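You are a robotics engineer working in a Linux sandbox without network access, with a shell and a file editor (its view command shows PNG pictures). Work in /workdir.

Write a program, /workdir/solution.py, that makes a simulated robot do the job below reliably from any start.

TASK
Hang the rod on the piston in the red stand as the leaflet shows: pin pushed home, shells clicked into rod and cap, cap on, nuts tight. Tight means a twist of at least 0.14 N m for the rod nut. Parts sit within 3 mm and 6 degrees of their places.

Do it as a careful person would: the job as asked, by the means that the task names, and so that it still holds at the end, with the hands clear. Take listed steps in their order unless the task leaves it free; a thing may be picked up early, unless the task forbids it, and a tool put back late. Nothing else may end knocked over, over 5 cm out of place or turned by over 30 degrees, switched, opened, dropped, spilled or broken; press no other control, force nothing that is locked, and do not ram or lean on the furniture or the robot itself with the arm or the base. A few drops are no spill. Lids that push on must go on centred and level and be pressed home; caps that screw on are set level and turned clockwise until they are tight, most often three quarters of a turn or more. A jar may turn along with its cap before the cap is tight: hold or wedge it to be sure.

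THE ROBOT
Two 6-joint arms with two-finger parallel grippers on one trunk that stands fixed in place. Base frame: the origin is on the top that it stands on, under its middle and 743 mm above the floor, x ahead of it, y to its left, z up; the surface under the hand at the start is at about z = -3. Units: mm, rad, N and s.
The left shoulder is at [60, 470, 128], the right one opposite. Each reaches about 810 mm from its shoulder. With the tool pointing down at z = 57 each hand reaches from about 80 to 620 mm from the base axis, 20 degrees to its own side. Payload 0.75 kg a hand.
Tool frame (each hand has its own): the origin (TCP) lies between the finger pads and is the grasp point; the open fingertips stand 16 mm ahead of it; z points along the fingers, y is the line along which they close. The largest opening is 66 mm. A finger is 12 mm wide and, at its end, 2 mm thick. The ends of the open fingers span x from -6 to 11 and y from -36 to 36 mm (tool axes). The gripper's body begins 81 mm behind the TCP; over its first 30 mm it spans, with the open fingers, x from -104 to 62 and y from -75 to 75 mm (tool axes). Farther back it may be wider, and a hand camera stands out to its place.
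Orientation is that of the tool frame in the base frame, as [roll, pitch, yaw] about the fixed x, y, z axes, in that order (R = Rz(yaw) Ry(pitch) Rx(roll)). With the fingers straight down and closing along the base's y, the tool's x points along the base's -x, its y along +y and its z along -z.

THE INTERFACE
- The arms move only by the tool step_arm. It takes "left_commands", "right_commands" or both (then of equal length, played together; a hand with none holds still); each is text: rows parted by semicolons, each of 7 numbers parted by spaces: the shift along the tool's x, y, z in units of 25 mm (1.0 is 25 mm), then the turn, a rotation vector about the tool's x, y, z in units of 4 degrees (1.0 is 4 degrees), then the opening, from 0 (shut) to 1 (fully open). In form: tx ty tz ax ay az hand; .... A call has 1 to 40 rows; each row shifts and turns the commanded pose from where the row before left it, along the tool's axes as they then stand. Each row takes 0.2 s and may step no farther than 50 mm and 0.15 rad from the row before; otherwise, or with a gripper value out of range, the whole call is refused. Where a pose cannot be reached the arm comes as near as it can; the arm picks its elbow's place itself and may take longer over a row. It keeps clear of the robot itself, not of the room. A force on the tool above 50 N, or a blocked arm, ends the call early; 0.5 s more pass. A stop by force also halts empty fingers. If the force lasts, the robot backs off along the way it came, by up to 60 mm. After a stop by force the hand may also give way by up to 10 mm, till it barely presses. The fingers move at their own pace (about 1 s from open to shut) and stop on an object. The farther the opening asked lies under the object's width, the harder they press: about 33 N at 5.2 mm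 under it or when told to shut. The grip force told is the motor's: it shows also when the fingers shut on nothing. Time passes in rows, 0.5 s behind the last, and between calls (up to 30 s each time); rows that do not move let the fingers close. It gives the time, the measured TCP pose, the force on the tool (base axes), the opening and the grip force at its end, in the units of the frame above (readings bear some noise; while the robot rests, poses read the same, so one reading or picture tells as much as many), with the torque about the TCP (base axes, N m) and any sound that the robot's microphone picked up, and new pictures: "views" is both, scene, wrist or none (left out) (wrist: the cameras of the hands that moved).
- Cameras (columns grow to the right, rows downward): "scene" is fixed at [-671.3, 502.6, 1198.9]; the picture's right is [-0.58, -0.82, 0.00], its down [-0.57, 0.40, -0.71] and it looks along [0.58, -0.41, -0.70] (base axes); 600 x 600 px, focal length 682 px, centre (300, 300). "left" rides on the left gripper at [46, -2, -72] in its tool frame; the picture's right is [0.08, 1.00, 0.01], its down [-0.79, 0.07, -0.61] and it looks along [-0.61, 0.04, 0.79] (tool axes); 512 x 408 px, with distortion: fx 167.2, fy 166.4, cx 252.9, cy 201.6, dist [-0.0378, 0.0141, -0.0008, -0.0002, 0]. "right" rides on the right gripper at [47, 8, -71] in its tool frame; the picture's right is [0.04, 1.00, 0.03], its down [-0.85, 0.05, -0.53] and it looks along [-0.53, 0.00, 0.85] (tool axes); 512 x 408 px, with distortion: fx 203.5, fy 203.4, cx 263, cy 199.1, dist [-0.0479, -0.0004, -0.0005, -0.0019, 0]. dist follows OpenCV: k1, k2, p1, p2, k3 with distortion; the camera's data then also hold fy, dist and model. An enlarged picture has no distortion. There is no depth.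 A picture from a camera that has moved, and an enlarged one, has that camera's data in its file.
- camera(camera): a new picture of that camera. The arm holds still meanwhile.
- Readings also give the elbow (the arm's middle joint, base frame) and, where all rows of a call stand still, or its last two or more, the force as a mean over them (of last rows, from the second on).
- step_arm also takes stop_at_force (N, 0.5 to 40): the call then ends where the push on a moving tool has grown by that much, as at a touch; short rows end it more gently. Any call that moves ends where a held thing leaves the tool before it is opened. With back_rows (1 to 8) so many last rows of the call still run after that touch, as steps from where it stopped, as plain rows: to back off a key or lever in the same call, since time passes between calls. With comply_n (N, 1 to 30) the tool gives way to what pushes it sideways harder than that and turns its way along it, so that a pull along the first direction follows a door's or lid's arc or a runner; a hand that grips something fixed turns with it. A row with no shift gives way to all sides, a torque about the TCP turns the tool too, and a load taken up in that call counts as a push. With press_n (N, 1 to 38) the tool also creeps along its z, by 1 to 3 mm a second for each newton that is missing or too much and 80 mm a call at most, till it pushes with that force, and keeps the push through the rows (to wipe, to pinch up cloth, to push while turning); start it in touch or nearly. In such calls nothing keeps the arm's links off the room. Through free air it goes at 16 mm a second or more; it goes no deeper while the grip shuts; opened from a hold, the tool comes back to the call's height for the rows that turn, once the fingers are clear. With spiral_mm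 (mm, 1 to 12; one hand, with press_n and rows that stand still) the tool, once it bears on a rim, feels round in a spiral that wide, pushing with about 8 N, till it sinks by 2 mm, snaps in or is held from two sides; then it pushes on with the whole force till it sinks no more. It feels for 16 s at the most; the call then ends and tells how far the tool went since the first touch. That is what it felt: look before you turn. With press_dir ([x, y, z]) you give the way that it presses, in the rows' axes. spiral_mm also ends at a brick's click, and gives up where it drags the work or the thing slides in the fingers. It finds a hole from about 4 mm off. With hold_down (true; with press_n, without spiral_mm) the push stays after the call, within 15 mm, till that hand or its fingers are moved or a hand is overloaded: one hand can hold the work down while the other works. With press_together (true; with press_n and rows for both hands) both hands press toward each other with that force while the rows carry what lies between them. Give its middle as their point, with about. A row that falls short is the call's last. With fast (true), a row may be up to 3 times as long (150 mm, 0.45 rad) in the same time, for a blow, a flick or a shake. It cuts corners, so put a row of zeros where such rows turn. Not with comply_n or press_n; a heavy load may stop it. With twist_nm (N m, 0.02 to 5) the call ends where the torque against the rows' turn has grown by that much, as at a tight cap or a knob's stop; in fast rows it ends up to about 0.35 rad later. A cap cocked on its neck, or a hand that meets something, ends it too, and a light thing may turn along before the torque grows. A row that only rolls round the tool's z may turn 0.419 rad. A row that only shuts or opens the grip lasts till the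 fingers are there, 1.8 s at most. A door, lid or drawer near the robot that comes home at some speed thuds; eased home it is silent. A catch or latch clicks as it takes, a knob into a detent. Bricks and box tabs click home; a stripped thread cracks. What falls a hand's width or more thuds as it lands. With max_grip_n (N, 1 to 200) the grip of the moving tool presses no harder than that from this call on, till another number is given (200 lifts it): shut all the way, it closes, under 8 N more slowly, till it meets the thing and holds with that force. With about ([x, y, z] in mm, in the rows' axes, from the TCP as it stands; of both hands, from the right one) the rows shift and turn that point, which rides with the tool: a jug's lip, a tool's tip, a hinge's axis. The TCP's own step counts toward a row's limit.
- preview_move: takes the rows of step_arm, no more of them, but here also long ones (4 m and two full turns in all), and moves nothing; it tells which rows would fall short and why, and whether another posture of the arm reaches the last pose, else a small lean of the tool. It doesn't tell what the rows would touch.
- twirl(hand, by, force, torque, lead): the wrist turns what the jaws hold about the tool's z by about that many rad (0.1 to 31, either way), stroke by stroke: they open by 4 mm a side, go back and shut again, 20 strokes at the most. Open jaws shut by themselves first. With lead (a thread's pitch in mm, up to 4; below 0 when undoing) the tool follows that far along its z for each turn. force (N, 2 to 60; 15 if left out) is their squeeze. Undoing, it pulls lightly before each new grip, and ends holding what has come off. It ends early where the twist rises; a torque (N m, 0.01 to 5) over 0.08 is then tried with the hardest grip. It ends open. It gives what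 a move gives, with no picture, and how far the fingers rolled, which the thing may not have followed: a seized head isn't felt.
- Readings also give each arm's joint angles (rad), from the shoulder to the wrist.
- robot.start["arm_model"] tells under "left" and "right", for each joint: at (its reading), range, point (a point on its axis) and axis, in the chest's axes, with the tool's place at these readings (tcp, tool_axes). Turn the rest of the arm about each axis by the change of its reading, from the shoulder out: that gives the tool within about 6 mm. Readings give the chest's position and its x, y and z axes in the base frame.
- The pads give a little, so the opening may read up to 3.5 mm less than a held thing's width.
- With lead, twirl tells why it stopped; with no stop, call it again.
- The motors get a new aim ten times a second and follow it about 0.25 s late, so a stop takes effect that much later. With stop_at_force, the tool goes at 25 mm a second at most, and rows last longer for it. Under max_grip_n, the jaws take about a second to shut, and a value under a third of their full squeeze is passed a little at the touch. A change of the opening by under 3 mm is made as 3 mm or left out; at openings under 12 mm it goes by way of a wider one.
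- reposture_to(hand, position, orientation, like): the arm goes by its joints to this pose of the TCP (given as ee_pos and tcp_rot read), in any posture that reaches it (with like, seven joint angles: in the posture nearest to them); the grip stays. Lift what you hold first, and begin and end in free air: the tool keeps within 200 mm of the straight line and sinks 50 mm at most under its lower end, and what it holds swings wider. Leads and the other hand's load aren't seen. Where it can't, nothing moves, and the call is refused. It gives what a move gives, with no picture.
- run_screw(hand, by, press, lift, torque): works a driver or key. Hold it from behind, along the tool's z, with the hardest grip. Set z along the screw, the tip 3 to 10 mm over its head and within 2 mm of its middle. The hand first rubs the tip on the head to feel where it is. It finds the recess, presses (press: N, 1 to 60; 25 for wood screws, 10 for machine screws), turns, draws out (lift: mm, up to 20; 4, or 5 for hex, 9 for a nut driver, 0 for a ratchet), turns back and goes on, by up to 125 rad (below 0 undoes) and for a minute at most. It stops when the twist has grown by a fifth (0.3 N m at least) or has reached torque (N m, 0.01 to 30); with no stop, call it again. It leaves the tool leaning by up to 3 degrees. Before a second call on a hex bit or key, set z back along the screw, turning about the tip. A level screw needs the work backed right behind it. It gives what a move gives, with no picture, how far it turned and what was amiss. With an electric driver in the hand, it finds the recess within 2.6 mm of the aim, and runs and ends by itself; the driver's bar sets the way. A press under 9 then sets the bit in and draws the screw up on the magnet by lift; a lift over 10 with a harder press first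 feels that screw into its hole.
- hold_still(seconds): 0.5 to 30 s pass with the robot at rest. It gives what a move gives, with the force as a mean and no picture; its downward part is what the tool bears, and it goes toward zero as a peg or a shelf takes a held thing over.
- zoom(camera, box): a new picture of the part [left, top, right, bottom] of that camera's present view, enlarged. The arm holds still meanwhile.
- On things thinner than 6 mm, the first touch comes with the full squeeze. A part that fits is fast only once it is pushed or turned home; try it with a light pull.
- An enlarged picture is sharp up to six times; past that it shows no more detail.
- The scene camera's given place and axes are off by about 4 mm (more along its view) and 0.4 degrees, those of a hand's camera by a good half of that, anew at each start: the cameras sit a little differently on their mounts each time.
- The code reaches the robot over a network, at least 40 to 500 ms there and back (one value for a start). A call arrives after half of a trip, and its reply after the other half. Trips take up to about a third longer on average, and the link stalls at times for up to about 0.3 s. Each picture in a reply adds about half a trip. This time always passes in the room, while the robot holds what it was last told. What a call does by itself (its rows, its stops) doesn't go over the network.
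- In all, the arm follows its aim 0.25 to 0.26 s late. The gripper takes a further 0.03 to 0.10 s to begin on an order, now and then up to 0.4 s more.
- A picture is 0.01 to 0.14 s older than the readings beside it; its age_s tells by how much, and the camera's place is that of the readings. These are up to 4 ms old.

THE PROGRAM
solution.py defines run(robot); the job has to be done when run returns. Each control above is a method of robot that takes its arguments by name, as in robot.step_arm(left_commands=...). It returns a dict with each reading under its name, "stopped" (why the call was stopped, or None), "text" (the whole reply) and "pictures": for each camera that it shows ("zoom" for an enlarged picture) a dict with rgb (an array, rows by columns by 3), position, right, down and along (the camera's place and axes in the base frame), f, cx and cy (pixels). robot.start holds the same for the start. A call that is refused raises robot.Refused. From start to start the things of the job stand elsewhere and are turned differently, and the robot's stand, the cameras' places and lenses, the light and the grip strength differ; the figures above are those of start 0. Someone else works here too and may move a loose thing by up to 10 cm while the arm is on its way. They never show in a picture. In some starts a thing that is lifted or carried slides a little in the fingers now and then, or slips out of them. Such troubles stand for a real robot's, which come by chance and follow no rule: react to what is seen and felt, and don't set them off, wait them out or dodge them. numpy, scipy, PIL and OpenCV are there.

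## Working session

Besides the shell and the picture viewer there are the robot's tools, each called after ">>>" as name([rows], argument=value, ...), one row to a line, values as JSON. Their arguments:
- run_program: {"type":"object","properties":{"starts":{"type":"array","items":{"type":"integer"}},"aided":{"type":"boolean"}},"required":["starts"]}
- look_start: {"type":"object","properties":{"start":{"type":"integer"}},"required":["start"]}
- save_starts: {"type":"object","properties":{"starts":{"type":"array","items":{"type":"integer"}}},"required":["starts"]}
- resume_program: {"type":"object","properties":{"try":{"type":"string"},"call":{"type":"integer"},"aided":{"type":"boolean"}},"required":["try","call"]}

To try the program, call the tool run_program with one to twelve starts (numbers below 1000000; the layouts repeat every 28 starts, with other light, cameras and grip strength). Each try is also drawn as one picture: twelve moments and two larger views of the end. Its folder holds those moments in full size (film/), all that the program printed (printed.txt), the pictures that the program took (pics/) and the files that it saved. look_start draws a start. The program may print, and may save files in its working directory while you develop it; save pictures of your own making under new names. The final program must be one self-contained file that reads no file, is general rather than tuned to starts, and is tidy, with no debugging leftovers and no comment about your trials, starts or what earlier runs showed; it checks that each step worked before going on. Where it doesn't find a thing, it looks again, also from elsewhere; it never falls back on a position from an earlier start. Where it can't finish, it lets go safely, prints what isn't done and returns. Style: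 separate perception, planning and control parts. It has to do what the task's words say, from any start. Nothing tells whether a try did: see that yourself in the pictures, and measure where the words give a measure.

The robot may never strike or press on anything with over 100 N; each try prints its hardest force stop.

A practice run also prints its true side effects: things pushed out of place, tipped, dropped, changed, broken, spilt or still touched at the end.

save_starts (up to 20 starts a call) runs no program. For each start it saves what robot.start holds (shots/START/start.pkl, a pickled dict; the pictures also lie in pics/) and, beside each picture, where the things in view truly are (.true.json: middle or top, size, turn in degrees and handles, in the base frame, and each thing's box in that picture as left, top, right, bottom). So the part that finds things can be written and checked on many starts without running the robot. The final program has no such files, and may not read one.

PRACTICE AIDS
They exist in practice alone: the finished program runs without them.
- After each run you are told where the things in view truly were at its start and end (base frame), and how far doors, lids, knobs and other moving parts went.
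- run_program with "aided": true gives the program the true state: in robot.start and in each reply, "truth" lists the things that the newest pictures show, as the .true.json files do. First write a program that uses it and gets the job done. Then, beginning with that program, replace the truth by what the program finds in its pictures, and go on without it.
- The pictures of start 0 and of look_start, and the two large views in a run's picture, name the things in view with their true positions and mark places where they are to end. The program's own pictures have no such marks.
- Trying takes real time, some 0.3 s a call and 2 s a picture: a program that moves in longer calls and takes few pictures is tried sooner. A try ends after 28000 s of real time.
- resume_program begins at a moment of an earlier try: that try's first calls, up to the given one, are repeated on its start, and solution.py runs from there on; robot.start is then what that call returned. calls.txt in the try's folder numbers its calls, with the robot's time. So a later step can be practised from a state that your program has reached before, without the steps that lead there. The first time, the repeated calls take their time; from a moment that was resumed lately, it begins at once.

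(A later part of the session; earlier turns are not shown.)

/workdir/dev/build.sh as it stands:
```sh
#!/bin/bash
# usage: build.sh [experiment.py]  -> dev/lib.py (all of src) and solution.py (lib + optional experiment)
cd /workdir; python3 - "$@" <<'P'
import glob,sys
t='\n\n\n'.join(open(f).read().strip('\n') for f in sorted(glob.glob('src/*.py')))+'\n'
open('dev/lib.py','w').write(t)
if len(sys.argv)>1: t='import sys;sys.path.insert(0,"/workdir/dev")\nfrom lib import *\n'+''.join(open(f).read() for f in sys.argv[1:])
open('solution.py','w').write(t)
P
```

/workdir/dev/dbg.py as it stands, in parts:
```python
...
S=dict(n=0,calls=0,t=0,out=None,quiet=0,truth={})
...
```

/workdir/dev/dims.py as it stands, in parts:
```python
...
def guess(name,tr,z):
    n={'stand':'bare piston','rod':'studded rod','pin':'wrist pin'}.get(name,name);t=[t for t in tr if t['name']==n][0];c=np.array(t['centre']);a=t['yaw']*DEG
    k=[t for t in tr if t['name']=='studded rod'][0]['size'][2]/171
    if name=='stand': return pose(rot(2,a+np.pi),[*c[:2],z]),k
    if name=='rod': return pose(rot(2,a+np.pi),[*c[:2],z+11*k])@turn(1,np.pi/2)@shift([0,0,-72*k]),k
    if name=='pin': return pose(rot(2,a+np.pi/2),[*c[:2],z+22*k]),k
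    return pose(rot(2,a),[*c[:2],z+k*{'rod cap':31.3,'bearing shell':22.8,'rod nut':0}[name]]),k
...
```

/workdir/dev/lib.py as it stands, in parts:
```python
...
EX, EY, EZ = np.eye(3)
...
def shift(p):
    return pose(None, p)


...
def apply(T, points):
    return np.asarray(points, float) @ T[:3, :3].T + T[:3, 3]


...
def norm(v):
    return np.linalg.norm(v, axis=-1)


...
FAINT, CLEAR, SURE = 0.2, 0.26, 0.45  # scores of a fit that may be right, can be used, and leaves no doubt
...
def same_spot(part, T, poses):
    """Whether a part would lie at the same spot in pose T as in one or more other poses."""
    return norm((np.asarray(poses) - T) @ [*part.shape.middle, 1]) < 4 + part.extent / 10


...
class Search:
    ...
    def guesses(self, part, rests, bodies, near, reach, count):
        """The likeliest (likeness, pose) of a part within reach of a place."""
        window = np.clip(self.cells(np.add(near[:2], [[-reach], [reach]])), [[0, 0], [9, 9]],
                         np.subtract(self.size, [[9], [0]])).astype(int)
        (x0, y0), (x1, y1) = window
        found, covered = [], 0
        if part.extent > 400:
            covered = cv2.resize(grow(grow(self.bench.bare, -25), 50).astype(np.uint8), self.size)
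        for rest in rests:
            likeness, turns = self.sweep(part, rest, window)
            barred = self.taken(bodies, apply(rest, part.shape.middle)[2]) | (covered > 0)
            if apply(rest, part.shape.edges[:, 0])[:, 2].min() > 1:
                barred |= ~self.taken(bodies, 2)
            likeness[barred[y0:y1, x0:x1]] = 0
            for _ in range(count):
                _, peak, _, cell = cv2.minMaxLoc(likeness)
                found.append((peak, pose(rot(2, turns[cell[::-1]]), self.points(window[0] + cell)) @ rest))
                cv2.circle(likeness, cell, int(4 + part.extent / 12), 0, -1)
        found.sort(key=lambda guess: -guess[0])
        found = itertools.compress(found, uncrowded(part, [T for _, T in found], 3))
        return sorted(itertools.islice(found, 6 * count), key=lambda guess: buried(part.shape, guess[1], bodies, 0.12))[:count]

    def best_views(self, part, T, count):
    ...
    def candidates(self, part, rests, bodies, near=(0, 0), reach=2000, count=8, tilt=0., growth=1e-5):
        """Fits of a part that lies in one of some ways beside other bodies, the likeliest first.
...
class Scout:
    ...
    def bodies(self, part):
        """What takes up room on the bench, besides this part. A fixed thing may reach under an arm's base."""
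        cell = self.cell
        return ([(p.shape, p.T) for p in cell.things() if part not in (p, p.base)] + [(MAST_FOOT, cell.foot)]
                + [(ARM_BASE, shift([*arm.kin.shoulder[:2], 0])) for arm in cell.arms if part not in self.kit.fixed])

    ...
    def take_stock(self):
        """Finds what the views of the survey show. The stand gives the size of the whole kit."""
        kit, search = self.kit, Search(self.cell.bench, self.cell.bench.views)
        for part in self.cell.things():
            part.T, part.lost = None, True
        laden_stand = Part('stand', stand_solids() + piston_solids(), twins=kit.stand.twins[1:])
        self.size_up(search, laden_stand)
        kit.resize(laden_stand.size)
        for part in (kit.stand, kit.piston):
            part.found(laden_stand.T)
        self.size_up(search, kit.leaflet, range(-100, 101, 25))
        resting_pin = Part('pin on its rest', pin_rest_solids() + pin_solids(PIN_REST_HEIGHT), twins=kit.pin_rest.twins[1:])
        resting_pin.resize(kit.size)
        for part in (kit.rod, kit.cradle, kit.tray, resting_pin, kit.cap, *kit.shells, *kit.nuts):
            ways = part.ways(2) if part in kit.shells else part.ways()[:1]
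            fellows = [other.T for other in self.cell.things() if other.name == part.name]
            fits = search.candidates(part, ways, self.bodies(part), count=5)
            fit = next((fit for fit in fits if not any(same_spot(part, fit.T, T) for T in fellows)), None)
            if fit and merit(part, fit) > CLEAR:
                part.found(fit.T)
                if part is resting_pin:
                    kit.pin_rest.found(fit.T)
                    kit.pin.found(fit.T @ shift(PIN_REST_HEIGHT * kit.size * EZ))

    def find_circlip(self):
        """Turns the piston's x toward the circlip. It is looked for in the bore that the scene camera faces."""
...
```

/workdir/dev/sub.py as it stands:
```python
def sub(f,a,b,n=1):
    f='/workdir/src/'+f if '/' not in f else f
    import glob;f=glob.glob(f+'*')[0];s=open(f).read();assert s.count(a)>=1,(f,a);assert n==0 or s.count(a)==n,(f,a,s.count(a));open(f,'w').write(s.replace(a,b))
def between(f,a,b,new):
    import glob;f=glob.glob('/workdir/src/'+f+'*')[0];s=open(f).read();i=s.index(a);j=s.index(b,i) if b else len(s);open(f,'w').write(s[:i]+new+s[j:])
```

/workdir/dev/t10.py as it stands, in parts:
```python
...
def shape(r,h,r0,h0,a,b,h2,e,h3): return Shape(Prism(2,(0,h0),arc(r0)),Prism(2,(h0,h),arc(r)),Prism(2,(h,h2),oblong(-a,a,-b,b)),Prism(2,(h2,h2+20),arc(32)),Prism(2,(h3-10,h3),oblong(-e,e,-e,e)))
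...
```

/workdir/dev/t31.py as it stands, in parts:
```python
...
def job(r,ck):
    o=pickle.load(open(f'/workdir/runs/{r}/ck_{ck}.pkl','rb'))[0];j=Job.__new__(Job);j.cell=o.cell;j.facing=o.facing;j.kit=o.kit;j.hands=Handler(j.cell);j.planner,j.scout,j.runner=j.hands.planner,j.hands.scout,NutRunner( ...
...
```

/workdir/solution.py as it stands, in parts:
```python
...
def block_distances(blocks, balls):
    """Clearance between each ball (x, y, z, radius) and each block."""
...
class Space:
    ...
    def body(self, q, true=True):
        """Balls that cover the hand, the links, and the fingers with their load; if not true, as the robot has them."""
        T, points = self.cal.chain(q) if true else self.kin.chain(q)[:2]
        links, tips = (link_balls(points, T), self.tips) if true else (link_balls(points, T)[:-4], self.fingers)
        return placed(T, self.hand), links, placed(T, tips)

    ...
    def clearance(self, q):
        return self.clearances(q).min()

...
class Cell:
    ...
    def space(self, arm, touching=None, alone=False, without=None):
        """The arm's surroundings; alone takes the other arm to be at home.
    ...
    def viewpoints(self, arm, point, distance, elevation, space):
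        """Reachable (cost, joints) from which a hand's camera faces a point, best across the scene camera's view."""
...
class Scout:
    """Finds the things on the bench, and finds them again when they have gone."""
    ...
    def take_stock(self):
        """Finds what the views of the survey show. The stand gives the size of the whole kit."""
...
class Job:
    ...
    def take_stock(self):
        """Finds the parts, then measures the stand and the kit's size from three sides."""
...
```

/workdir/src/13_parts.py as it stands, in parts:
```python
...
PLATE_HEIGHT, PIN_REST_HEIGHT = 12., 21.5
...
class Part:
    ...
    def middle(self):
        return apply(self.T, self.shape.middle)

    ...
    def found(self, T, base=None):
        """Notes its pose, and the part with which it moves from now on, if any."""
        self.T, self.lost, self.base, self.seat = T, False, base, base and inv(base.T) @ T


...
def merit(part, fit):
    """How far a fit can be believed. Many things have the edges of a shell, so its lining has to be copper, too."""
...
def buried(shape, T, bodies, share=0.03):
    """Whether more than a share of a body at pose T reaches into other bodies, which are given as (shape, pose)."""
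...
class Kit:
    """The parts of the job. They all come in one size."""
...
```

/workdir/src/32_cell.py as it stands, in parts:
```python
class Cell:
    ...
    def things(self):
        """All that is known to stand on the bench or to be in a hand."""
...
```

```bash
cd /workdir; ls runs/060_start263 | head -30; grep -n -i "shell" runs/060_start263/out.txt | head -12 | cut -c1-220; echo; grep -n -i "shell" runs/060_start261/out.txt | head -12 | cut -c1-220; cat dev/t31.py
```

```text
calls.txt
ck_0.key
ck_0.pkl
ck_1.key
ck_1.pkl
ck_10.key
ck_10.pkl
ck_11.key
ck_11.pkl
ck_12.key
ck_12.pkl
ck_13.key
ck_13.pkl
ck_14.key
ck_14.pkl
ck_15.key
ck_15.pkl
ck_16.key
ck_16.pkl
ck_2.key
ck_2.pkl
ck_3.key
ck_3.pkl
ck_4.key
ck_4.pkl
ck_5.key
ck_5.pkl
ck_6.key
ck_6.pkl
ck_7.key
106:[284 511s c132] fit41 sight shell sc 0.69 [142, 100, 191] [ 0. -0. -0.09 0.08 0.35 -0.02] sl [0.08 0.07 0.1 ]
107:[288 514s c132] fit42 sight shell sc 0.68 [140, 100, 191] [-0.13 0.17 0.01 0.03 0.02 0.01] sl [0.11 0.19 0.2 ]
110:[293 523s c132] grip shell right dw -1.02
115:[303 552s c133] fit44 align shell sc 0.69 [104, 114, 147] [-0.16 0.16 0.32 -0.19 -0.17 1.08] sl [0.13 0.16 0.02]
116:[303 552s c133] align shell in rod [ 1.37 -6.14 182.05 -0.41 -0.04 -179.15] w 17.40
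119:[316 565s c134] fit46 align shell sc 0.59 [111, 103, 131] [ 0.32 0.52 -0.35 0.43 0.17 0.1 ] sl [0.07 0.08 0.02]
120:[316 565s c134] align shell in rod [ 0.44 -0.39 140.31 0.2 0.76 179.66] w 17.40
124:[331 582s c134] fit48 inspect shell sc 0.62 [174, 100, 169] [4.01 0.1 0.02 5.52 0.01 0.06] sl [0.05 0.05 0.06]
125:[331 582s c134] inspect shell in rod [ -4.01 -0.1 120.73 0.01 -8.66 -179.74]
130:[342 610s c135] fit50 inspect shell sc 0.56 [127, 168] [-0.54 -0.1 0.06 0.65 0.04 0.06] sl [0.08 0.1 ]
131:[342 610s c135] inspect shell in rod [ -0.54 -0.1 120.78 -4.87 0.04 0.06]
136:[359 632s c136] fit52 inspect shell sc 0.61 [91, 171] [-0.38 -0.09 -0.02 -0.68 -0.1 -0.05] sl [0.08 0.09]

156:[448 745s c167] fit71 sight shell sc 0.77 [180, 122] [ 0.36 0.39 0.59 0.07 0.37 -0.37] sl [0.46 0.27]
157:[451 748s c168] fit72 sight shell sc 0.78 [180, 119] [-0.01 0. 0.35 -0.04 -0.03 0.04] sl [0.39 0.2 ]
160:[454 753s c168] grip shell right dw -1.27
164:[473 785s c168] RELOCATED shell [ 396.53 -181.17 9.44]
166:[478 792s c169] fit73 sight shell sc 0.65 [164, 24] [-0.06 1.77 0.17 -2.36 0.18 -0.08] sl [0.68 0.21]
167:[481 795s c169] fit74 sight shell sc 0.72 [144, 27] [ 0. -0.48 -0.21 -0.81 0.01 -0.13] sl [0.6 0.46]
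170:[488 804s c169] grip shell right dw -1.26
174:[498 825s c171] fit76 align shell sc 0.63 [94, 153, 97] [-0.23 0.36 -0.75 -0.2 0.05 0.66] sl [0.06 0.12 0.08]
175:[498 825s c171] align shell in rod [ -0.97 -2.48 192.67 -0.7 0.23 0.41] w 18.60
178:[504 831s c172] fit78 align shell sc 0.64 [113, 146, 81] [ 0.17 -0.38 0.22 0.27 -0.07 -0. ] sl [0.06 0.03 0.04]
179:[504 831s c172] align shell in rod [ 0.53 -0.16 150.55 0.1 0.12 0.12] w 18.60
183:[517 845s c172] fit80 inspect shell sc 0.56 [168, 133, 162] [ 0.16 -0.02 1.18 -0.11 0.14 1.05] sl [0.03 0.11 0.09]
from dbg import *
def job(r,ck):
    o=pickle.load(open(f'/workdir/runs/{r}/ck_{ck}.pkl','rb'))[0];j=Job.__new__(Job);j.cell=o.cell;j.facing=o.facing;j.kit=o.kit;j.hands=Handler(j.cell);j.planner,j.scout,j.runner=j.hands.planner,j.hands.scout,NutRunner(j.hands);return j
def guard(s,q): h,l,f=s.body(q,False);return [round(block_distances(s.guarded,b).min()) for b in(h,l[:-2],f)]
if __name__=='__main__':
    j=job('044_start96',8);c=j.cell;nut=min(j.kit.nuts,key=lambda n:abs(n.T[1,3]))
    for a in c.arms:
        for m in j.planner.takes(a,nut,all_round(nut,fitting_grasps(nut)+lifting_grasps(nut)))[:7]:
            T=nut.T@m.grasp.T;s=c.space(a,[nut],alone=True).gripping(m.grasp.width+2*m.grasp.spare);q=a.cal.reading(T,np.sign(m.q[4]));print(a.hand,'%.1f'%m.cost,T[:3,2],T[:3,1],guard(s,q),'%.0f'%s.clearance(q),(a.kin.fk(q)-T)[:2,3].round())
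    for r in ('044_start101','044_start98'):
        j=job(r,3);c=j.cell;pin=j.kit.pin;print(r)
        for a in c.arms:
            for m in j.planner.puts(a,pin,fitting_grasps(pin),j.pin_goal())[::48][:4]:
                T=m.path[0]@m.grasp.T;s=c.space(a,[pin],alone=True).gripping(m.grasp.width);print(a.hand,'%.1f'%m.cost,T[:3,2],guard(s,m.q),m.q,(a.kin.fk(m.q)-T)[:2,3].round())
```

```bash
cd /workdir/dev; cat > /tmp/t.py <<'P'
from t31 import *
import glob
for d in sorted(glob.glob('/workdir/runs/060_start*')):
    r=d.split('/')[-1]
    j=job(r,1);k=j.kit
    print(r,'stand',k.stand.middle().round()[:2].tolist(),[(p.name[:3],None if p.T is None else p.middle().round().astype(int).tolist()) for p in k.shells+k.nuts],flush=True)
P
time PYTHONPATH=.:$PYTHONPATH python3 /tmp/t.py; grep -n "def merit" -A8 ../src/*.py; grep -n "^CLEAR\|^SURE\|^FAINT\|FAINT," ../src/*.py; grep -n "def ways" -A12 ../src/13_parts.py
```

```text
060_start236 stand [176.0, 13.0] [('she', [204, -422, 8]), ('she', [189, -304, 8]), ('nut', [46, -100, 3]), ('nut', [77, -6, 2])]
060_start249 stand [168.0, -11.0] [('she', [245, -435, 2]), ('she', [340, -229, 2]), ('nut', [399, -146, -3]), ('nut', [304, -158, -3])]
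060_start253 stand [383.0, 69.0] [('she', [490, 234, 7]), ('she', [404, 317, 7]), ('nut', [279, 131, 2]), ('nut', [534, 125, 1])]
060_start261 stand [137.0, -15.0] [('she', [218, -91, 8]), ('she', [212, -98, 19]), ('nut', [37, -235, 6]), ('nut', [272, -171, 5])]
060_start263 stand [141.0, -80.0] [('she', [112, -221, 2]), ('she', [211, -508, 1]), ('nut', [52, -172, -2]), ('nut', [288, -68, -4])]
060_start264 stand [176.0, 13.0] [('she', [189, -304, 7]), ('she', [203, -422, 8]), ('nut', [77, -6, 2]), ('nut', [47, -99, 1])]
060_start265 stand [176.0, 37.0] [('she', [204, -350, 10]), ('she', None), ('nut', [364, 35, 5]), ('nut', [360, -88, 4])]
060_start266 stand [157.0, -52.0] [('she', [157, -267, 13]), ('she', [208, -483, 13]), ('nut', [306, -265, 8]), ('nut', [190, -340, 8])]
060_start267 stand [157.0, -28.0] [('she', [299, -263, 11]), ('she', [177, -240, 11]), ('nut', [59, -311, 6]), ('nut', [250, -60, 4])]
060_start268 stand [165.0, -8.0] [('she', [275, 79, 11]), ('she', [209, -446, 11]), ('nut', [288, -330, 6]), ('nut', [259, -253, 8])]
060_start269 stand [159.0, -17.0] [('she', [247, -92, 7]), ('she', [313, -37, 8]), ('nut', [339, -119, 1]), ('nut', [307, -97, 2])]
../src/13_parts.py:179:def merit(part, fit):
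../src/13_parts.py-180-    """How far a fit can be believed. Many things have the edges of a shell, so its lining has to be copper, too."""
../src/13_parts.py-181-    if part.name != 'shell':
../src/13_parts.py-182-        return fit.score
../src/13_parts.py-183-    lining, copper = part.size * np.array([(x, *point) for x in (-6, 0, 6) for point in arc(20.3, -165, -15)]), []
../src/13_parts.py-184-    for view in fit.views:
../src/13_parts.py-185-        points = apply(fit.T, lining[~part.shape.blocks(lining, apply(inv(fit.T), view.T[:3, 3]))])
../src/13_parts.py-186-        pixels = view.project(points[~view.hidden(points, part.shape)]).round().astype(int)
../src/13_parts.py-187-        copper += [view.rgb[row, column, 0] > 1.5 * view.rgb[row, column, 2] for column, row in pixels[view.holds(pixels)]]
../src/12_edges.py:1:FAINT, CLEAR, SURE = 0.2, 0.26, 0.45  # scores of a fit that may be right, can be used, and leaves no doubt
149:    def ways(self, count=None):
150-        """Its poses in the most usual ways to lie, on the bench and on a plate or a rest."""
151-        return [self.lying(rest, height) for rest in self.rests[:count] for height in (0, PLATE_HEIGHT * self.size)]
152-
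153-    def leanings(self):
154-        """Its poses when it leans on something, at all the tilts that differ by some mm."""
155-        ups = unit(np.random.default_rng(0).standard_normal((3000, 3)))
156-        heights = np.array([ups @ apply(twin, self.outline - self.shape.middle).T for twin in self.twins])
157-        distances, poses = np.where(np.ptp(heights[0], axis=1) < 125, np.inf, 0), []
158-        while distances.max() > 2 + self.extent / 70:
159-            farthest = distances.argmax()
160-            poses.append(self.lying(inv(frame(ups[farthest], EY))))
161-            distances = np.minimum(distances, np.std(heights - heights[0, farthest], axis=2).min(0))
real	0m0.622s
user	0m0.644s
sys	0m0.103s
```

```bash
cd /workdir/dev; cat > /tmp/p.py <<'P'
from sub import *
sub('33',"""            fellows = [other.T for other in self.cell.things() if other.name == part.name]
            fits = search.candidates(part, ways, self.bodies(part), count=5)
            fit = next((fit for fit in fits if not any(same_spot(part, fit.T, T) for T in fellows)), None)
            if fit and merit(part, fit) > CLEAR:
                part.found(fit.T)
                if part is resting_pin:
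                    kit.pin_rest.found(fit.T)
                    kit.pin.found(fit.T @ shift(PIN_REST_HEIGHT * kit.size * EZ))
""","""            fits = search.candidates(part, ways, self.bodies(part), count=5)
            for fellow in (other for other in self.cell.things() if other.name == part.name):
                fits = [fit for fit in fits if norm(apply(fit.T, part.shape.middle) - fellow.middle()) > part.extent / 2]
            if fits and merit(part, fits[0]) > CLEAR:
                part.found(fits[0].T)
                if part is resting_pin:
                    kit.pin_rest.found(part.T)
                    kit.pin.found(part.T @ shift(PIN_REST_HEIGHT * kit.size * EZ))
""")
sub('14',"""        return sorted(itertools.islice(found, 6 * count), key=lambda guess: buried(part.shape, guess[1], bodies, 0.12))[:count]
""","""        found = itertools.islice(found, 6 * count)
        return sorted(found, key=lambda guess: buried(part.shape, guess[1], bodies, 0.12))[:count]
""")
P
PYTHONPATH=.:$PYTHONPATH python3 /tmp/p.py; cd ..; grep -n "def viewpoints" -A24 src/32_cell.py; grep -n "def found" -A8 src/13_parts.py; grep -n "extent =" src/*.py
```

```text
209:    def viewpoints(self, arm, point, distance, elevation, space):
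210-        """Reachable (cost, joints) from which a hand's camera faces a point, best across the scene camera's view."""
211-        random = np.random.default_rng(int(self.link.readings['t']))
212-        aim = inv(arm.cal.seat() @ frame(arm.cal.seat()[2, :3] - 0.17 * arm.cal.seat()[0, :3], EY))
213-        across = unit(np.cross(EZ, self.scene.T[:3, 3] - point))
214-        options = []
215-        for _ in range(900):
216-            higher, further = random.normal(0, 0.25), random.uniform(1, 1.8)
217-            direction = rot(2, random.uniform(-np.pi, np.pi)) @ rot(1, -elevation - higher)[:, 0]
218-            T = frame(-direction, random.standard_normal(3), point + direction * distance * further) @ aim
219-            options.append((2 * abs(higher) + 1.5 * further - 1.5 * abs(direction @ across) + space.least_strain(T), T))
220-        for cost, T in sorted(options, key=lambda option: option[0])[:120]:
221-            q = space.rate([T])[1]
222-            if q is not None and space.clearance(q) > 22 and block_distances(self.UNKNOWN, np.vstack(space.body(q))).min() > 0:
223-                yield cost + 0.05 * np.abs(q - arm.q).sum() + (q[4] * arm.q[4] < 0), q
224-
225-    def face(self, arm, parts, point, distance=150, elevation=0.6, avoid=()):
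226-        """Brings a hand's camera to where it sees some parts well, and tells whether it could.
227-
228-        Given poses to avoid, it keeps out of the way of the other hand, which is about to take those.
229-        """
230-        other, space = self.other(arm), self.space(arm).gripping(MAX_WIDTH)
231-        for q in (other.cal.reading(T, np.sign(other.q[4])) for T in avoid):
232-            space.balls = space.balls if q is None else np.vstack([space.balls, *self.space(other).body(q)])
233-        options = []
168:    def found(self, T, base=None):
169-        """Notes its pose, and the part with which it moves from now on, if any."""
170-        self.T, self.lost, self.base, self.seat = T, False, base, base and inv(base.T) @ T
171-
172-
173-def lying_spread(T, length, angle):
174-    """The doubt in a pose, along its own axes, for a thing that can only have slid over the bench."""
175-    upright = np.abs(T[2, :3]) > 0.7
176-    return np.r_[np.where(upright, 0.5, length), np.where(upright, angle, 0.02)]
```

```bash
cd /workdir/dev; cat > /tmp/p.py <<'P'
from sub import *
sub('32',"""            if q is not None and space.clearance(q) > 22 and block_distances(self.UNKNOWN, np.vstack(space.body(q))).min() > 0:
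                yield""","""            roomy = q is not None and space.clearance(q) > 22
            if roomy and block_distances(self.UNKNOWN, np.vstack(space.body(q))).min() > 0:
                yield""")
P
PYTHONPATH=.:$PYTHONPATH python3 /tmp/p.py; cd ..; grep -n "extent" src/13_parts.py | head -3; dev/build.sh; python3 dev/lint.py | tail -3; cd dev; cat > /tmp/t.py <<'P'
from t31 import *
for r in ('060_start261',):
    j=job(r,0);S['cell']=j.cell
    j.cell.kit=j.kit=k=Kit();Scout(j.cell).take_stock()
    print(r,[(p.name,None if p.T is None else p.middle().round().tolist()) for p in k.loose],flush=True)
    print(next(j.cell.viewpoints(j.cell.arms[0],k.stand.middle(),230,1.1,j.cell.space(j.cell.arms[0],alone=True))))
P
time PYTHONPATH=.:$PYTHONPATH python3 /tmp/t.py; cd ..; cp solution.py dev/solution_061.py; head -2 solution.py
```

```text
135:        self.extent, points = norm(self.shape.high - self.shape.low), self.shape.edges[:, 0]
158:        while distances.max() > 2 + self.extent / 70:
once []
attrs {'Refused', 'equations', 'neighbors', 'bases', '_replace', 'simplices', 'jac'}
long []
060_start261 [('rod', [116.0, 184.0, 9.0]), ('pin', [145.0, 305.0, 21.0]), ('cap', [273.0, 132.0, 14.0]), ('shell', [218.0, -91.0, 8.0]), ('shell', [108.0, 88.0, 10.0]), ('nut', [37.0, -235.0, 6.0]), ('nut', [272.0, -171.0, 5.0])]
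(np.float64(1.4060075168913788), array([-1.66,  0.14,  1.48,  0.36,  1.31, -2.3 ]))
"""Hangs a connecting rod on a piston: rod, pin, shells, cap and nuts.

real	0m59.877s
user	1m44.470s
sys	0m0.284s
```

>>> run_program(starts=[272,273,274,275,276,277,278,279,280,281,282])

```text
start 272: the program ran to its end; ended at 2536 s after 1289 calls; force stops 0; side effects: none; picture: runs/061_start272/film.png
truly, at the start (base frame, mm): studded rod middle [141.0, 180.0, 5.0], turned 146.0 degrees; wrist pin middle [103.0, 323.0, 17.0], turned -89.0 degrees; rod cap middle [271.0, -38.0, 10.0], turned -94.0 degrees; bearing shell middle [80.0, -75.0, 19.0], turned 129.0 degrees; bearing shell middle [237.0, -260.0, 6.0], turned 61.0 degrees; rod nut middle [151.0, -280.0, 0.0], turned 31.0 degrees; rod nut middle [133.0, -352.0, 0.0], turned -103.0 degrees; leaflet middle [395.0, 332.0, 134.0], turned -92.0 degrees; lead chart middle [714.0, 316.0, 137.0], turned 91.0 degrees
truly, at the end (base frame, mm): studded rod middle [119.0, 2.0, 116.0], turned 2.0 degrees; wrist pin middle [119.0, 3.0, 39.0], turned -88.0 degrees; rod cap middle [119.0, 2.0, 190.0], turned 2.0 degrees; bearing shell middle [119.0, 2.0, 186.0], turned 1.0 degrees; bearing shell middle [119.0, 2.0, 161.0], turned 1.0 degrees; rod nut middle [120.0, -31.0, 205.0], turned 120.0 degrees; rod nut middle [118.0, 35.0, 206.0], turned 120.0 degrees; leaflet middle [395.0, 332.0, 134.0], turned -92.0 degrees
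Trouble: the fingers did not close well on the nut.

start 273: the program ran to its end; ended at 4071 s after 1838 calls; force stops 0; side effects: none; picture: runs/061_start273/film.png
truly, at the start (base frame, mm): studded rod middle [29.0, 153.0, 2.0], turned -160.0 degrees; wrist pin middle [97.0, 254.0, 13.0], turned -85.0 degrees; rod cap middle [234.0, -127.0, 7.0], turned -156.0 degrees; bearing shell middle [92.0, -167.0, 1.0], turned -147.0 degrees; bearing shell middle [189.0, -329.0, 3.0], turned 158.0 degrees; rod nut middle [202.0, -443.0, -2.0], turned -146.0 degrees; rod nut middle [405.0, -236.0, -2.0], turned 54.0 degrees; leaflet middle [423.0, 158.0, 120.0], turned -79.0 degrees; lead chart middle [708.0, 285.0, 120.0], turned 95.0 degrees; bare piston middle [133.0, -64.0, 29.0], turned -175.0 degrees
truly, at the end (base frame, mm): studded rod middle [134.0, -65.0, 99.0], turned 4.0 degrees; rod cap middle [134.0, -66.0, 163.0], turned 4.0 degrees; bearing shell middle [134.0, -66.0, 138.0], turned -175.0 degrees; rod nut middle [202.0, -443.0, -2.0], turned -146.0 degrees; rod nut middle [137.0, -95.0, 183.0], turned 68.0 degrees; leaflet middle [423.0, 158.0, 120.0], turned -79.0 degrees
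Trouble: the right arm stopped: stopped in row 5 (right hand): the held thing left the tool; the commanded pose is now the measured one.
Trouble: the shell is not where it should be.
Trouble: the nut is not where it should be.
Trouble: the nut is not where it should be.
Trouble: the nut is not where it should be.
Trouble: the fingers did not close well on the nut.
Trouble: the fingers did not close well on the nut.
Trouble: the fingers did not close well on the nut.
Trouble: the fingers did not close well on the nut.
Trouble: no hand can bring the nut to its place.
Trouble: no hand can bring the nut to its place.
Gave up, as a step keeps failing. Not done: second nut on, first nut run down, second nut run down, first nut tight, second nut tight, rod set straight, pin checked.

start 274: the program ran to its end; ended at 2401 s after 1152 calls; force stops 0; side effects: none; picture: runs/061_start274/film.png
truly, at the start (base frame, mm): studded rod middle [317.0, 210.0, 3.0], turned -156.0 degrees; wrist pin middle [187.0, 313.0, 14.0], turned -93.0 degrees; rod cap middle [196.0, -194.0, 8.0], turned 156.0 degrees; bearing shell middle [409.0, 25.0, 3.0], turned 158.0 degrees; bearing shell middle [200.0, -306.0, 3.0], turned 166.0 degrees; rod nut middle [353.0, 29.0, -2.0], turned -143.0 degrees; bare piston middle [182.0, -8.0, 31.0], turned 177.0 degrees; leaflet middle [549.0, 293.0, 120.0], turned -91.0 degrees
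truly, at the end (base frame, mm): studded rod middle [183.0, -7.0, 107.0], turned -1.0 degrees; wrist pin middle [183.0, -8.0, 34.0], turned -91.0 degrees; rod cap middle [183.0, -7.0, 176.0], turned -1.0 degrees; bearing shell middle [183.0, -7.0, 149.0], turned 178.0 degrees; bearing shell middle [183.0, -7.0, 172.0], turned -1.0 degrees; rod nut middle [182.0, -37.0, 191.0], turned 7.0 degrees; rod nut middle [184.0, 24.0, 190.0], turned 5.0 degrees; leaflet middle [549.0, 293.0, 120.0], turned -91.0 degrees
Trouble: the left arm stopped: out of reach.
Trouble: the nut is not where it should be.

start 275: the program ran to its end; ended at 2237 s after 1287 calls; force stops 0; side effects: none; picture: runs/061_start275/film.png
truly, at the start (base frame, mm): studded rod middle [114.0, 175.0, 8.0], turned -140.0 degrees; wrist pin middle [142.0, 312.0, 19.0], turned -86.0 degrees; rod cap middle [284.0, 38.0, 12.0], turned 112.0 degrees; bearing shell middle [75.0, -114.0, 9.0], turned 75.0 degrees; bearing shell middle [72.0, -295.0, 9.0], turned 29.0 degrees; rod nut middle [1.0, -225.0, 4.0], turned 112.0 degrees; rod nut middle [169.0, -128.0, 4.0], turned 13.0 degrees; leaflet middle [440.0, 247.0, 130.0], turned -92.0 degrees; bare piston middle [173.0, -7.0, 35.0], turned -176.0 degrees
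truly, at the end (base frame, mm): studded rod middle [173.0, -6.0, 106.0], turned 4.0 degrees; wrist pin middle [172.0, -7.0, 37.0], turned 95.0 degrees; rod cap middle [173.0, -5.0, 170.0], turned 4.0 degrees; bearing shell middle [173.0, -5.0, 166.0], turned -176.0 degrees; bearing shell middle [173.0, -6.0, 144.0], turned 4.0 degrees; rod nut middle [170.0, 23.0, 183.0], turned 42.0 degrees; rod nut middle [175.0, -34.0, 184.0], turned -74.0 degrees; leaflet middle [440.0, 247.0, 130.0], turned -92.0 degrees
Trouble: the right arm stopped: stopped in row 7 (right hand): the held thing left the tool; the commanded pose is now the measured one.
Trouble: the left arm stopped: stopped (left hand): the held thing left the tool; the commanded pose is now the measured one.
Trouble: the nut does not go onto its stud.

start 276: the program ran to its end; ended at 1678 s after 1010 calls; force stops 0; side effects: none; picture: runs/061_start276/film.png
truly, at the start (base frame, mm): studded rod middle [232.0, 186.0, 2.0], turned -179.0 degrees; wrist pin middle [197.0, 339.0, 13.0], turned -96.0 degrees; rod cap middle [328.0, -22.0, 7.0], turned 108.0 degrees; bearing shell middle [127.0, 123.0, 3.0], turned -7.0 degrees; bearing shell middle [162.0, -346.0, 3.0], turned -178.0 degrees; rod nut middle [132.0, -235.0, -3.0], turned 9.0 degrees; rod nut middle [323.0, -319.0, -3.0], turned 141.0 degrees; leaflet middle [546.0, 264.0, 114.0], turned -101.0 degrees
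truly, at the end (base frame, mm): studded rod middle [176.0, 20.0, 105.0], turned -6.0 degrees; wrist pin middle [175.0, 20.0, 33.0], turned 84.0 degrees; rod cap middle [176.0, 19.0, 173.0], turned -6.0 degrees; bearing shell middle [176.0, 20.0, 146.0], turned -6.0 degrees; bearing shell middle [176.0, 19.0, 169.0], turned -6.0 degrees; rod nut middle [173.0, -10.0, 187.0], turned 103.0 degrees; rod nut middle [179.0, 50.0, 187.0], turned -72.0 degrees; leaflet middle [546.0, 264.0, 114.0], turned -101.0 degrees

start 277: the program ran to its end; ended at 1947 s after 1051 calls; force stops 0; side effects: none; picture: runs/061_start277/film.png
truly, at the start (base frame, mm): studded rod middle [182.0, 144.0, 2.0], turned 171.0 degrees; wrist pin middle [151.0, 310.0, 13.0], turned -88.0 degrees; rod cap middle [305.0, -47.0, 7.0], turned -98.0 degrees; bearing shell middle [343.0, -229.0, 2.0], turned -60.0 degrees; bearing shell middle [248.0, -437.0, 2.0], turned -69.0 degrees; rod nut middle [307.0, -158.0, -3.0], turned -13.0 degrees; rod nut middle [403.0, -146.0, -3.0], turned 82.0 degrees; bare piston middle [171.0, -10.0, 30.0], turned -178.0 degrees; leaflet middle [461.0, 231.0, 128.0], turned -76.0 degrees
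truly, at the end (base frame, mm): studded rod middle [171.0, -10.0, 103.0], turned 2.0 degrees; wrist pin middle [171.0, -10.0, 32.0], turned -87.0 degrees; rod cap middle [172.0, -10.0, 170.0], turned -178.0 degrees; bearing shell middle [171.0, -10.0, 143.0], turned 3.0 degrees; bearing shell middle [172.0, -10.0, 166.0], turned -178.0 degrees; rod nut middle [170.0, 20.0, 184.0], turned 85.0 degrees; rod nut middle [173.0, -40.0, 184.0], turned -94.0 degrees; leaflet middle [461.0, 231.0, 128.0], turned -76.0 degrees
Trouble: the left arm stopped: stopped in row 12 (left hand): the held thing left the tool; the commanded pose is now the measured one.

start 278: the program ran to its end; ended at 1879 s after 1061 calls; force stops 0; side effects: none; picture: runs/061_start278/film.png
truly, at the start (base frame, mm): studded rod middle [268.0, 192.0, 9.0], turned -173.0 degrees; wrist pin middle [189.0, 341.0, 21.0], turned -96.0 degrees; rod cap middle [331.0, -187.0, 14.0], turned 79.0 degrees; bearing shell middle [178.0, -135.0, 10.0], turned 82.0 degrees; bearing shell middle [275.0, -11.0, 10.0], turned -21.0 degrees; rod nut middle [310.0, 8.0, 4.0], turned -92.0 degrees; rod nut middle [176.0, -99.0, 4.0], turned 156.0 degrees; leaflet middle [506.0, 181.0, 138.0], turned -93.0 degrees; bare piston middle [165.0, 22.0, 39.0], turned 174.0 degrees
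truly, at the end (base frame, mm): studded rod middle [166.0, 22.0, 116.0], turned -5.0 degrees; wrist pin middle [165.0, 22.0, 41.0], turned -96.0 degrees; rod cap middle [166.0, 23.0, 187.0], turned -5.0 degrees; bearing shell middle [166.0, 23.0, 182.0], turned -6.0 degrees; bearing shell middle [166.0, 23.0, 159.0], turned 175.0 degrees; rod nut middle [169.0, 54.0, 201.0], turned -164.0 degrees; rod nut middle [163.0, -8.0, 202.0], turned 137.0 degrees; leaflet middle [506.0, 181.0, 138.0], turned -93.0 degrees
Trouble: the shell is not where it should be.

start 279: the program ran to its end; ended at 1597 s after 973 calls; force stops 0; side effects: none; picture: runs/061_start279/film.png
truly, at the start (base frame, mm): studded rod middle [151.0, 223.0, 3.0], turned -163.0 degrees; wrist pin middle [140.0, 321.0, 14.0], turned -84.0 degrees; rod cap middle [403.0, -204.0, 8.0], turned -51.0 degrees; bearing shell middle [245.0, -376.0, 4.0], turned 4.0 degrees; bearing shell middle [207.0, -166.0, 4.0], turned 161.0 degrees; rod nut middle [132.0, 94.0, -2.0], turned -27.0 degrees; rod nut middle [240.0, -296.0, -2.0], turned 99.0 degrees; bare piston middle [182.0, 3.0, 31.0], turned -174.0 degrees; leaflet middle [397.0, 375.0, 121.0], turned -63.0 degrees
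truly, at the end (base frame, mm): studded rod middle [181.0, 3.0, 106.0], turned -174.0 degrees; wrist pin middle [182.0, 3.0, 34.0], turned 96.0 degrees; rod cap middle [181.0, 2.0, 175.0], turned -174.0 degrees; bearing shell middle [181.0, 2.0, 148.0], turned -175.0 degrees; bearing shell middle [181.0, 2.0, 171.0], turned 6.0 degrees; rod nut middle [178.0, 33.0, 189.0], turned 125.0 degrees; rod nut middle [184.0, -28.0, 189.0], turned -117.0 degrees; leaflet middle [397.0, 375.0, 121.0], turned -63.0 degrees

start 280: the program ran to its end; ended at 2111 s after 1146 calls; force stops 0; side effects: none; picture: runs/061_start280/film.png
truly, at the start (base frame, mm): studded rod middle [190.0, 132.0, 7.0], turned 131.0 degrees; wrist pin middle [155.0, 298.0, 18.0], turned -90.0 degrees; rod cap middle [-4.0, -275.0, 12.0], turned -58.0 degrees; bearing shell middle [296.0, -198.0, 8.0], turned -27.0 degrees; bearing shell middle [288.0, -338.0, 8.0], turned 75.0 degrees; rod nut middle [154.0, -131.0, 3.0], turned 136.0 degrees; rod nut middle [46.0, -130.0, 3.0], turned 110.0 degrees; leaflet middle [465.0, 301.0, 127.0], turned -75.0 degrees
truly, at the end (base frame, mm): studded rod middle [161.0, -23.0, 107.0], turned 0.0 degrees; rod cap middle [162.0, -23.0, 173.0], turned 0.0 degrees; bearing shell middle [162.0, -23.0, 169.0], turned 0.0 degrees; bearing shell middle [161.0, -23.0, 147.0], turned 180.0 degrees; rod nut middle [161.0, 7.0, 187.0], turned 1.0 degrees; rod nut middle [162.0, -52.0, 187.0], turned -60.0 degrees; leaflet middle [465.0, 301.0, 127.0], turned -75.0 degrees
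Trouble: the nut is not where it should be.
Trouble: the right arm stopped: out of reach.
Trouble: the nut is not where it should be.
Trouble: the fingers did not close well on the nut.

start 281: the program ran to its end; ended at 2351 s after 1324 calls; force stops 0; side effects: none; picture: runs/061_start281/film.png
truly, at the start (base frame, mm): studded rod middle [399.0, -150.0, 6.0], turned -12.0 degrees; wrist pin middle [382.0, -251.0, 18.0], turned 89.0 degrees; rod cap middle [528.0, 372.0, 11.0], turned 177.0 degrees; bearing shell middle [484.0, 234.0, 7.0], turned 135.0 degrees; bearing shell middle [398.0, 317.0, 7.0], turned 178.0 degrees; rod nut middle [529.0, 126.0, 1.0], turned -134.0 degrees; rod nut middle [273.0, 130.0, 1.0], turned 61.0 degrees; leaflet middle [176.0, -106.0, 125.0], turned 90.0 degrees; bare piston middle [377.0, 69.0, 36.0], turned -1.0 degrees
truly, at the end (base frame, mm): studded rod middle [377.0, 69.0, 114.0], turned 0.0 degrees; wrist pin middle [377.0, 69.0, 38.0], turned -90.0 degrees; rod cap middle [377.0, 69.0, 185.0], turned 179.0 degrees; bearing shell middle [377.0, 69.0, 181.0], turned 0.0 degrees; bearing shell middle [377.0, 69.0, 157.0], turned 180.0 degrees; rod nut middle [377.0, 101.0, 200.0], turned -114.0 degrees; rod nut middle [376.0, 37.0, 200.0], turned 64.0 degrees

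start 282: the program ran to its end; ended at 2386 s after 1199 calls; force stops 0; side effects: none; picture: runs/061_start282/film.png
truly, at the start (base frame, mm): studded rod middle [232.0, 227.0, 9.0], turned 171.0 degrees; wrist pin middle [160.0, 341.0, 20.0], turned -89.0 degrees; rod cap middle [13.0, -347.0, 14.0], turned -55.0 degrees; bearing shell middle [341.0, -205.0, 10.0], turned -123.0 degrees; bearing shell middle [275.0, -347.0, 10.0], turned -71.0 degrees; rod nut middle [284.0, -129.0, 5.0], turned -60.0 degrees; rod nut middle [183.0, -190.0, 5.0], turned -60.0 degrees; leaflet middle [460.0, 301.0, 124.0], turned -81.0 degrees; lead chart middle [772.0, 332.0, 124.0], turned 91.0 degrees
truly, at the end (base frame, mm): studded rod middle [175.0, 22.0, 105.0], turned -178.0 degrees; wrist pin middle [175.0, 22.0, 38.0], turned 92.0 degrees; rod cap middle [175.0, 23.0, 168.0], turned 2.0 degrees; bearing shell middle [175.0, 23.0, 165.0], turned 2.0 degrees; bearing shell middle [175.0, 23.0, 143.0], turned 2.0 degrees; rod nut middle [174.0, 52.0, 181.0], turned -16.0 degrees; rod nut middle [176.0, -5.0, 182.0], turned -13.0 degrees; leaflet middle [460.0, 301.0, 124.0], turned -81.0 degrees
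Trouble: the right arm cannot move straight there.
```

```bash
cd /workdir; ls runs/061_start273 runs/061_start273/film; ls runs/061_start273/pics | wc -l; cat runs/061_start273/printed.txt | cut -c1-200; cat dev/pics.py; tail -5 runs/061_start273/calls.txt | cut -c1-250
```

```text
runs/061_start273:
calls.txt
film
film.png
pics
printed.txt
solution.py

runs/061_start273/film:
00_0s.png
01_91s.png
02_188s.png
03_374s.png
04_724s.png
05_998s.png
06_1364s.png
07_1695s.png
08_2321s.png
09_3178s.png
10_3523s.png
11_4071s.png
1992
Trouble: the right arm stopped: stopped in row 5 (right hand): the held thing left the tool; the commanded pose is now the measured one.
Trouble: the shell is not where it should be.
Trouble: the nut is not where it should be.
Trouble: the nut is not where it should be.
Trouble: the nut is not where it should be.
Trouble: the fingers did not close well on the nut.
Trouble: the fingers did not close well on the nut.
Trouble: the fingers did not close well on the nut.
Trouble: the fingers did not close well on the nut.
Trouble: no hand can bring the nut to its place.
Trouble: no hand can bring the nut to its place.
Gave up, as a step keeps failing. Not done: second nut on, first nut run down, second nut run down, first nut tight, second nut tight, rod set straight, pin checked.
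"""pics.py RUN t0 t1 [max]: montage of the zoom pictures taken between two times -> view/m.png"""
import sys,glob,cv2,numpy as np
r,t0,t1=sys.argv[1],float(sys.argv[2]),float(sys.argv[3]);mx=int(sys.argv[4]) if len(sys.argv)>4 else 20
L=[l.split() for l in open(f'/workdir/runs/{r}/calls.txt')];L=[l for l in L if l[3]=='zoom']
F=sorted(glob.glob(f'/workdir/runs/{r}/pics/*_zoom.png'),key=lambda f:int(f.split('/')[-1].split('_')[0]));print(len(L),len(F))
S=[(l,f) for l,f in zip(L,F) if t0<=float(l[1])<=t1];print(len(S),sorted({int(float(l[1])) for l,f in S}));ims=[]
for l,f in S[:mx]:
    im=cv2.resize(cv2.imread(f),(256,205),interpolation=cv2.INTER_AREA);cv2.putText(im,f'{l[0]} {l[1]}',(3,14),0,0.5,(0,255,255),1);ims.append(im)
ims+=[ims[0]*0]*(-len(ims)%5);cv2.imwrite('/workdir/view/m.png',np.vstack([np.hstack(ims[i:i+5]) for i in range(0,len(ims),5)]))
1834 4057.8 s step_arm
1835 4059.9 s step_arm
1836 4067.6 s step_arm
1837 4069.1 s step_arm
1838 4070.6 s step_arm
```

View /workdir/runs/061_start273/film.png

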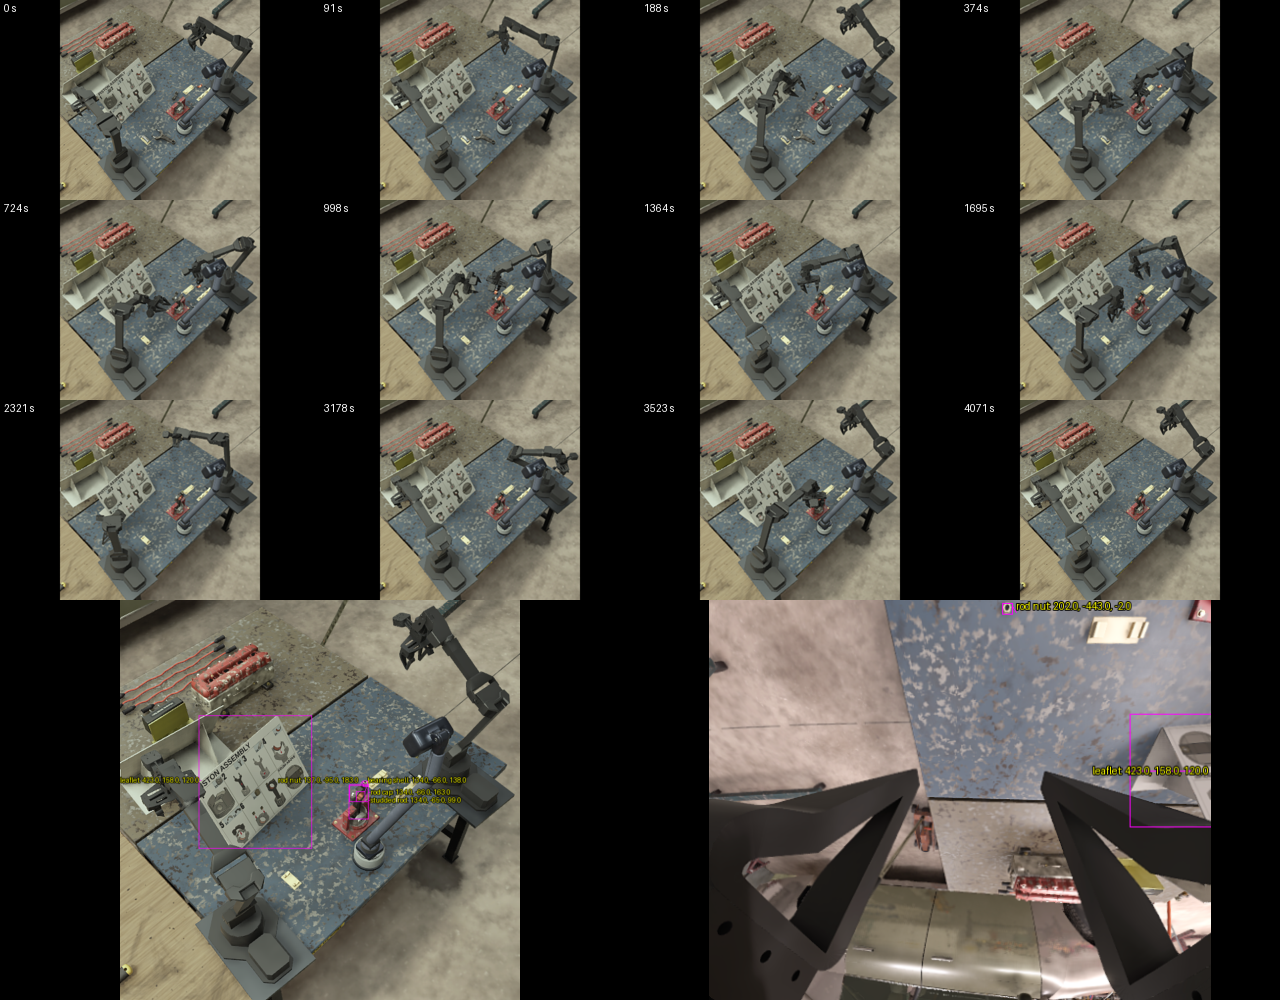

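```bash
cd /workdir; python3 dev/pics.py 061_start273 1000 1400 30
```

```text
744 744
59 [1000, 1005, 1006, 1007, 1020, 1021, 1055, 1056, 1063, 1064, 1066, 1067, 1095, 1096, 1098, 1099, 1153, 1154, 1163, 1164, 1199, 1200, 1222, 1223, 1225, 1226, 1268, 1269, 1273, 1274, 1289, 1290, 1305, 1306, 1317, 1330, 1358, 1365, 1372, 1373, 1383, 1384, 1385, 1386, 1387]
```

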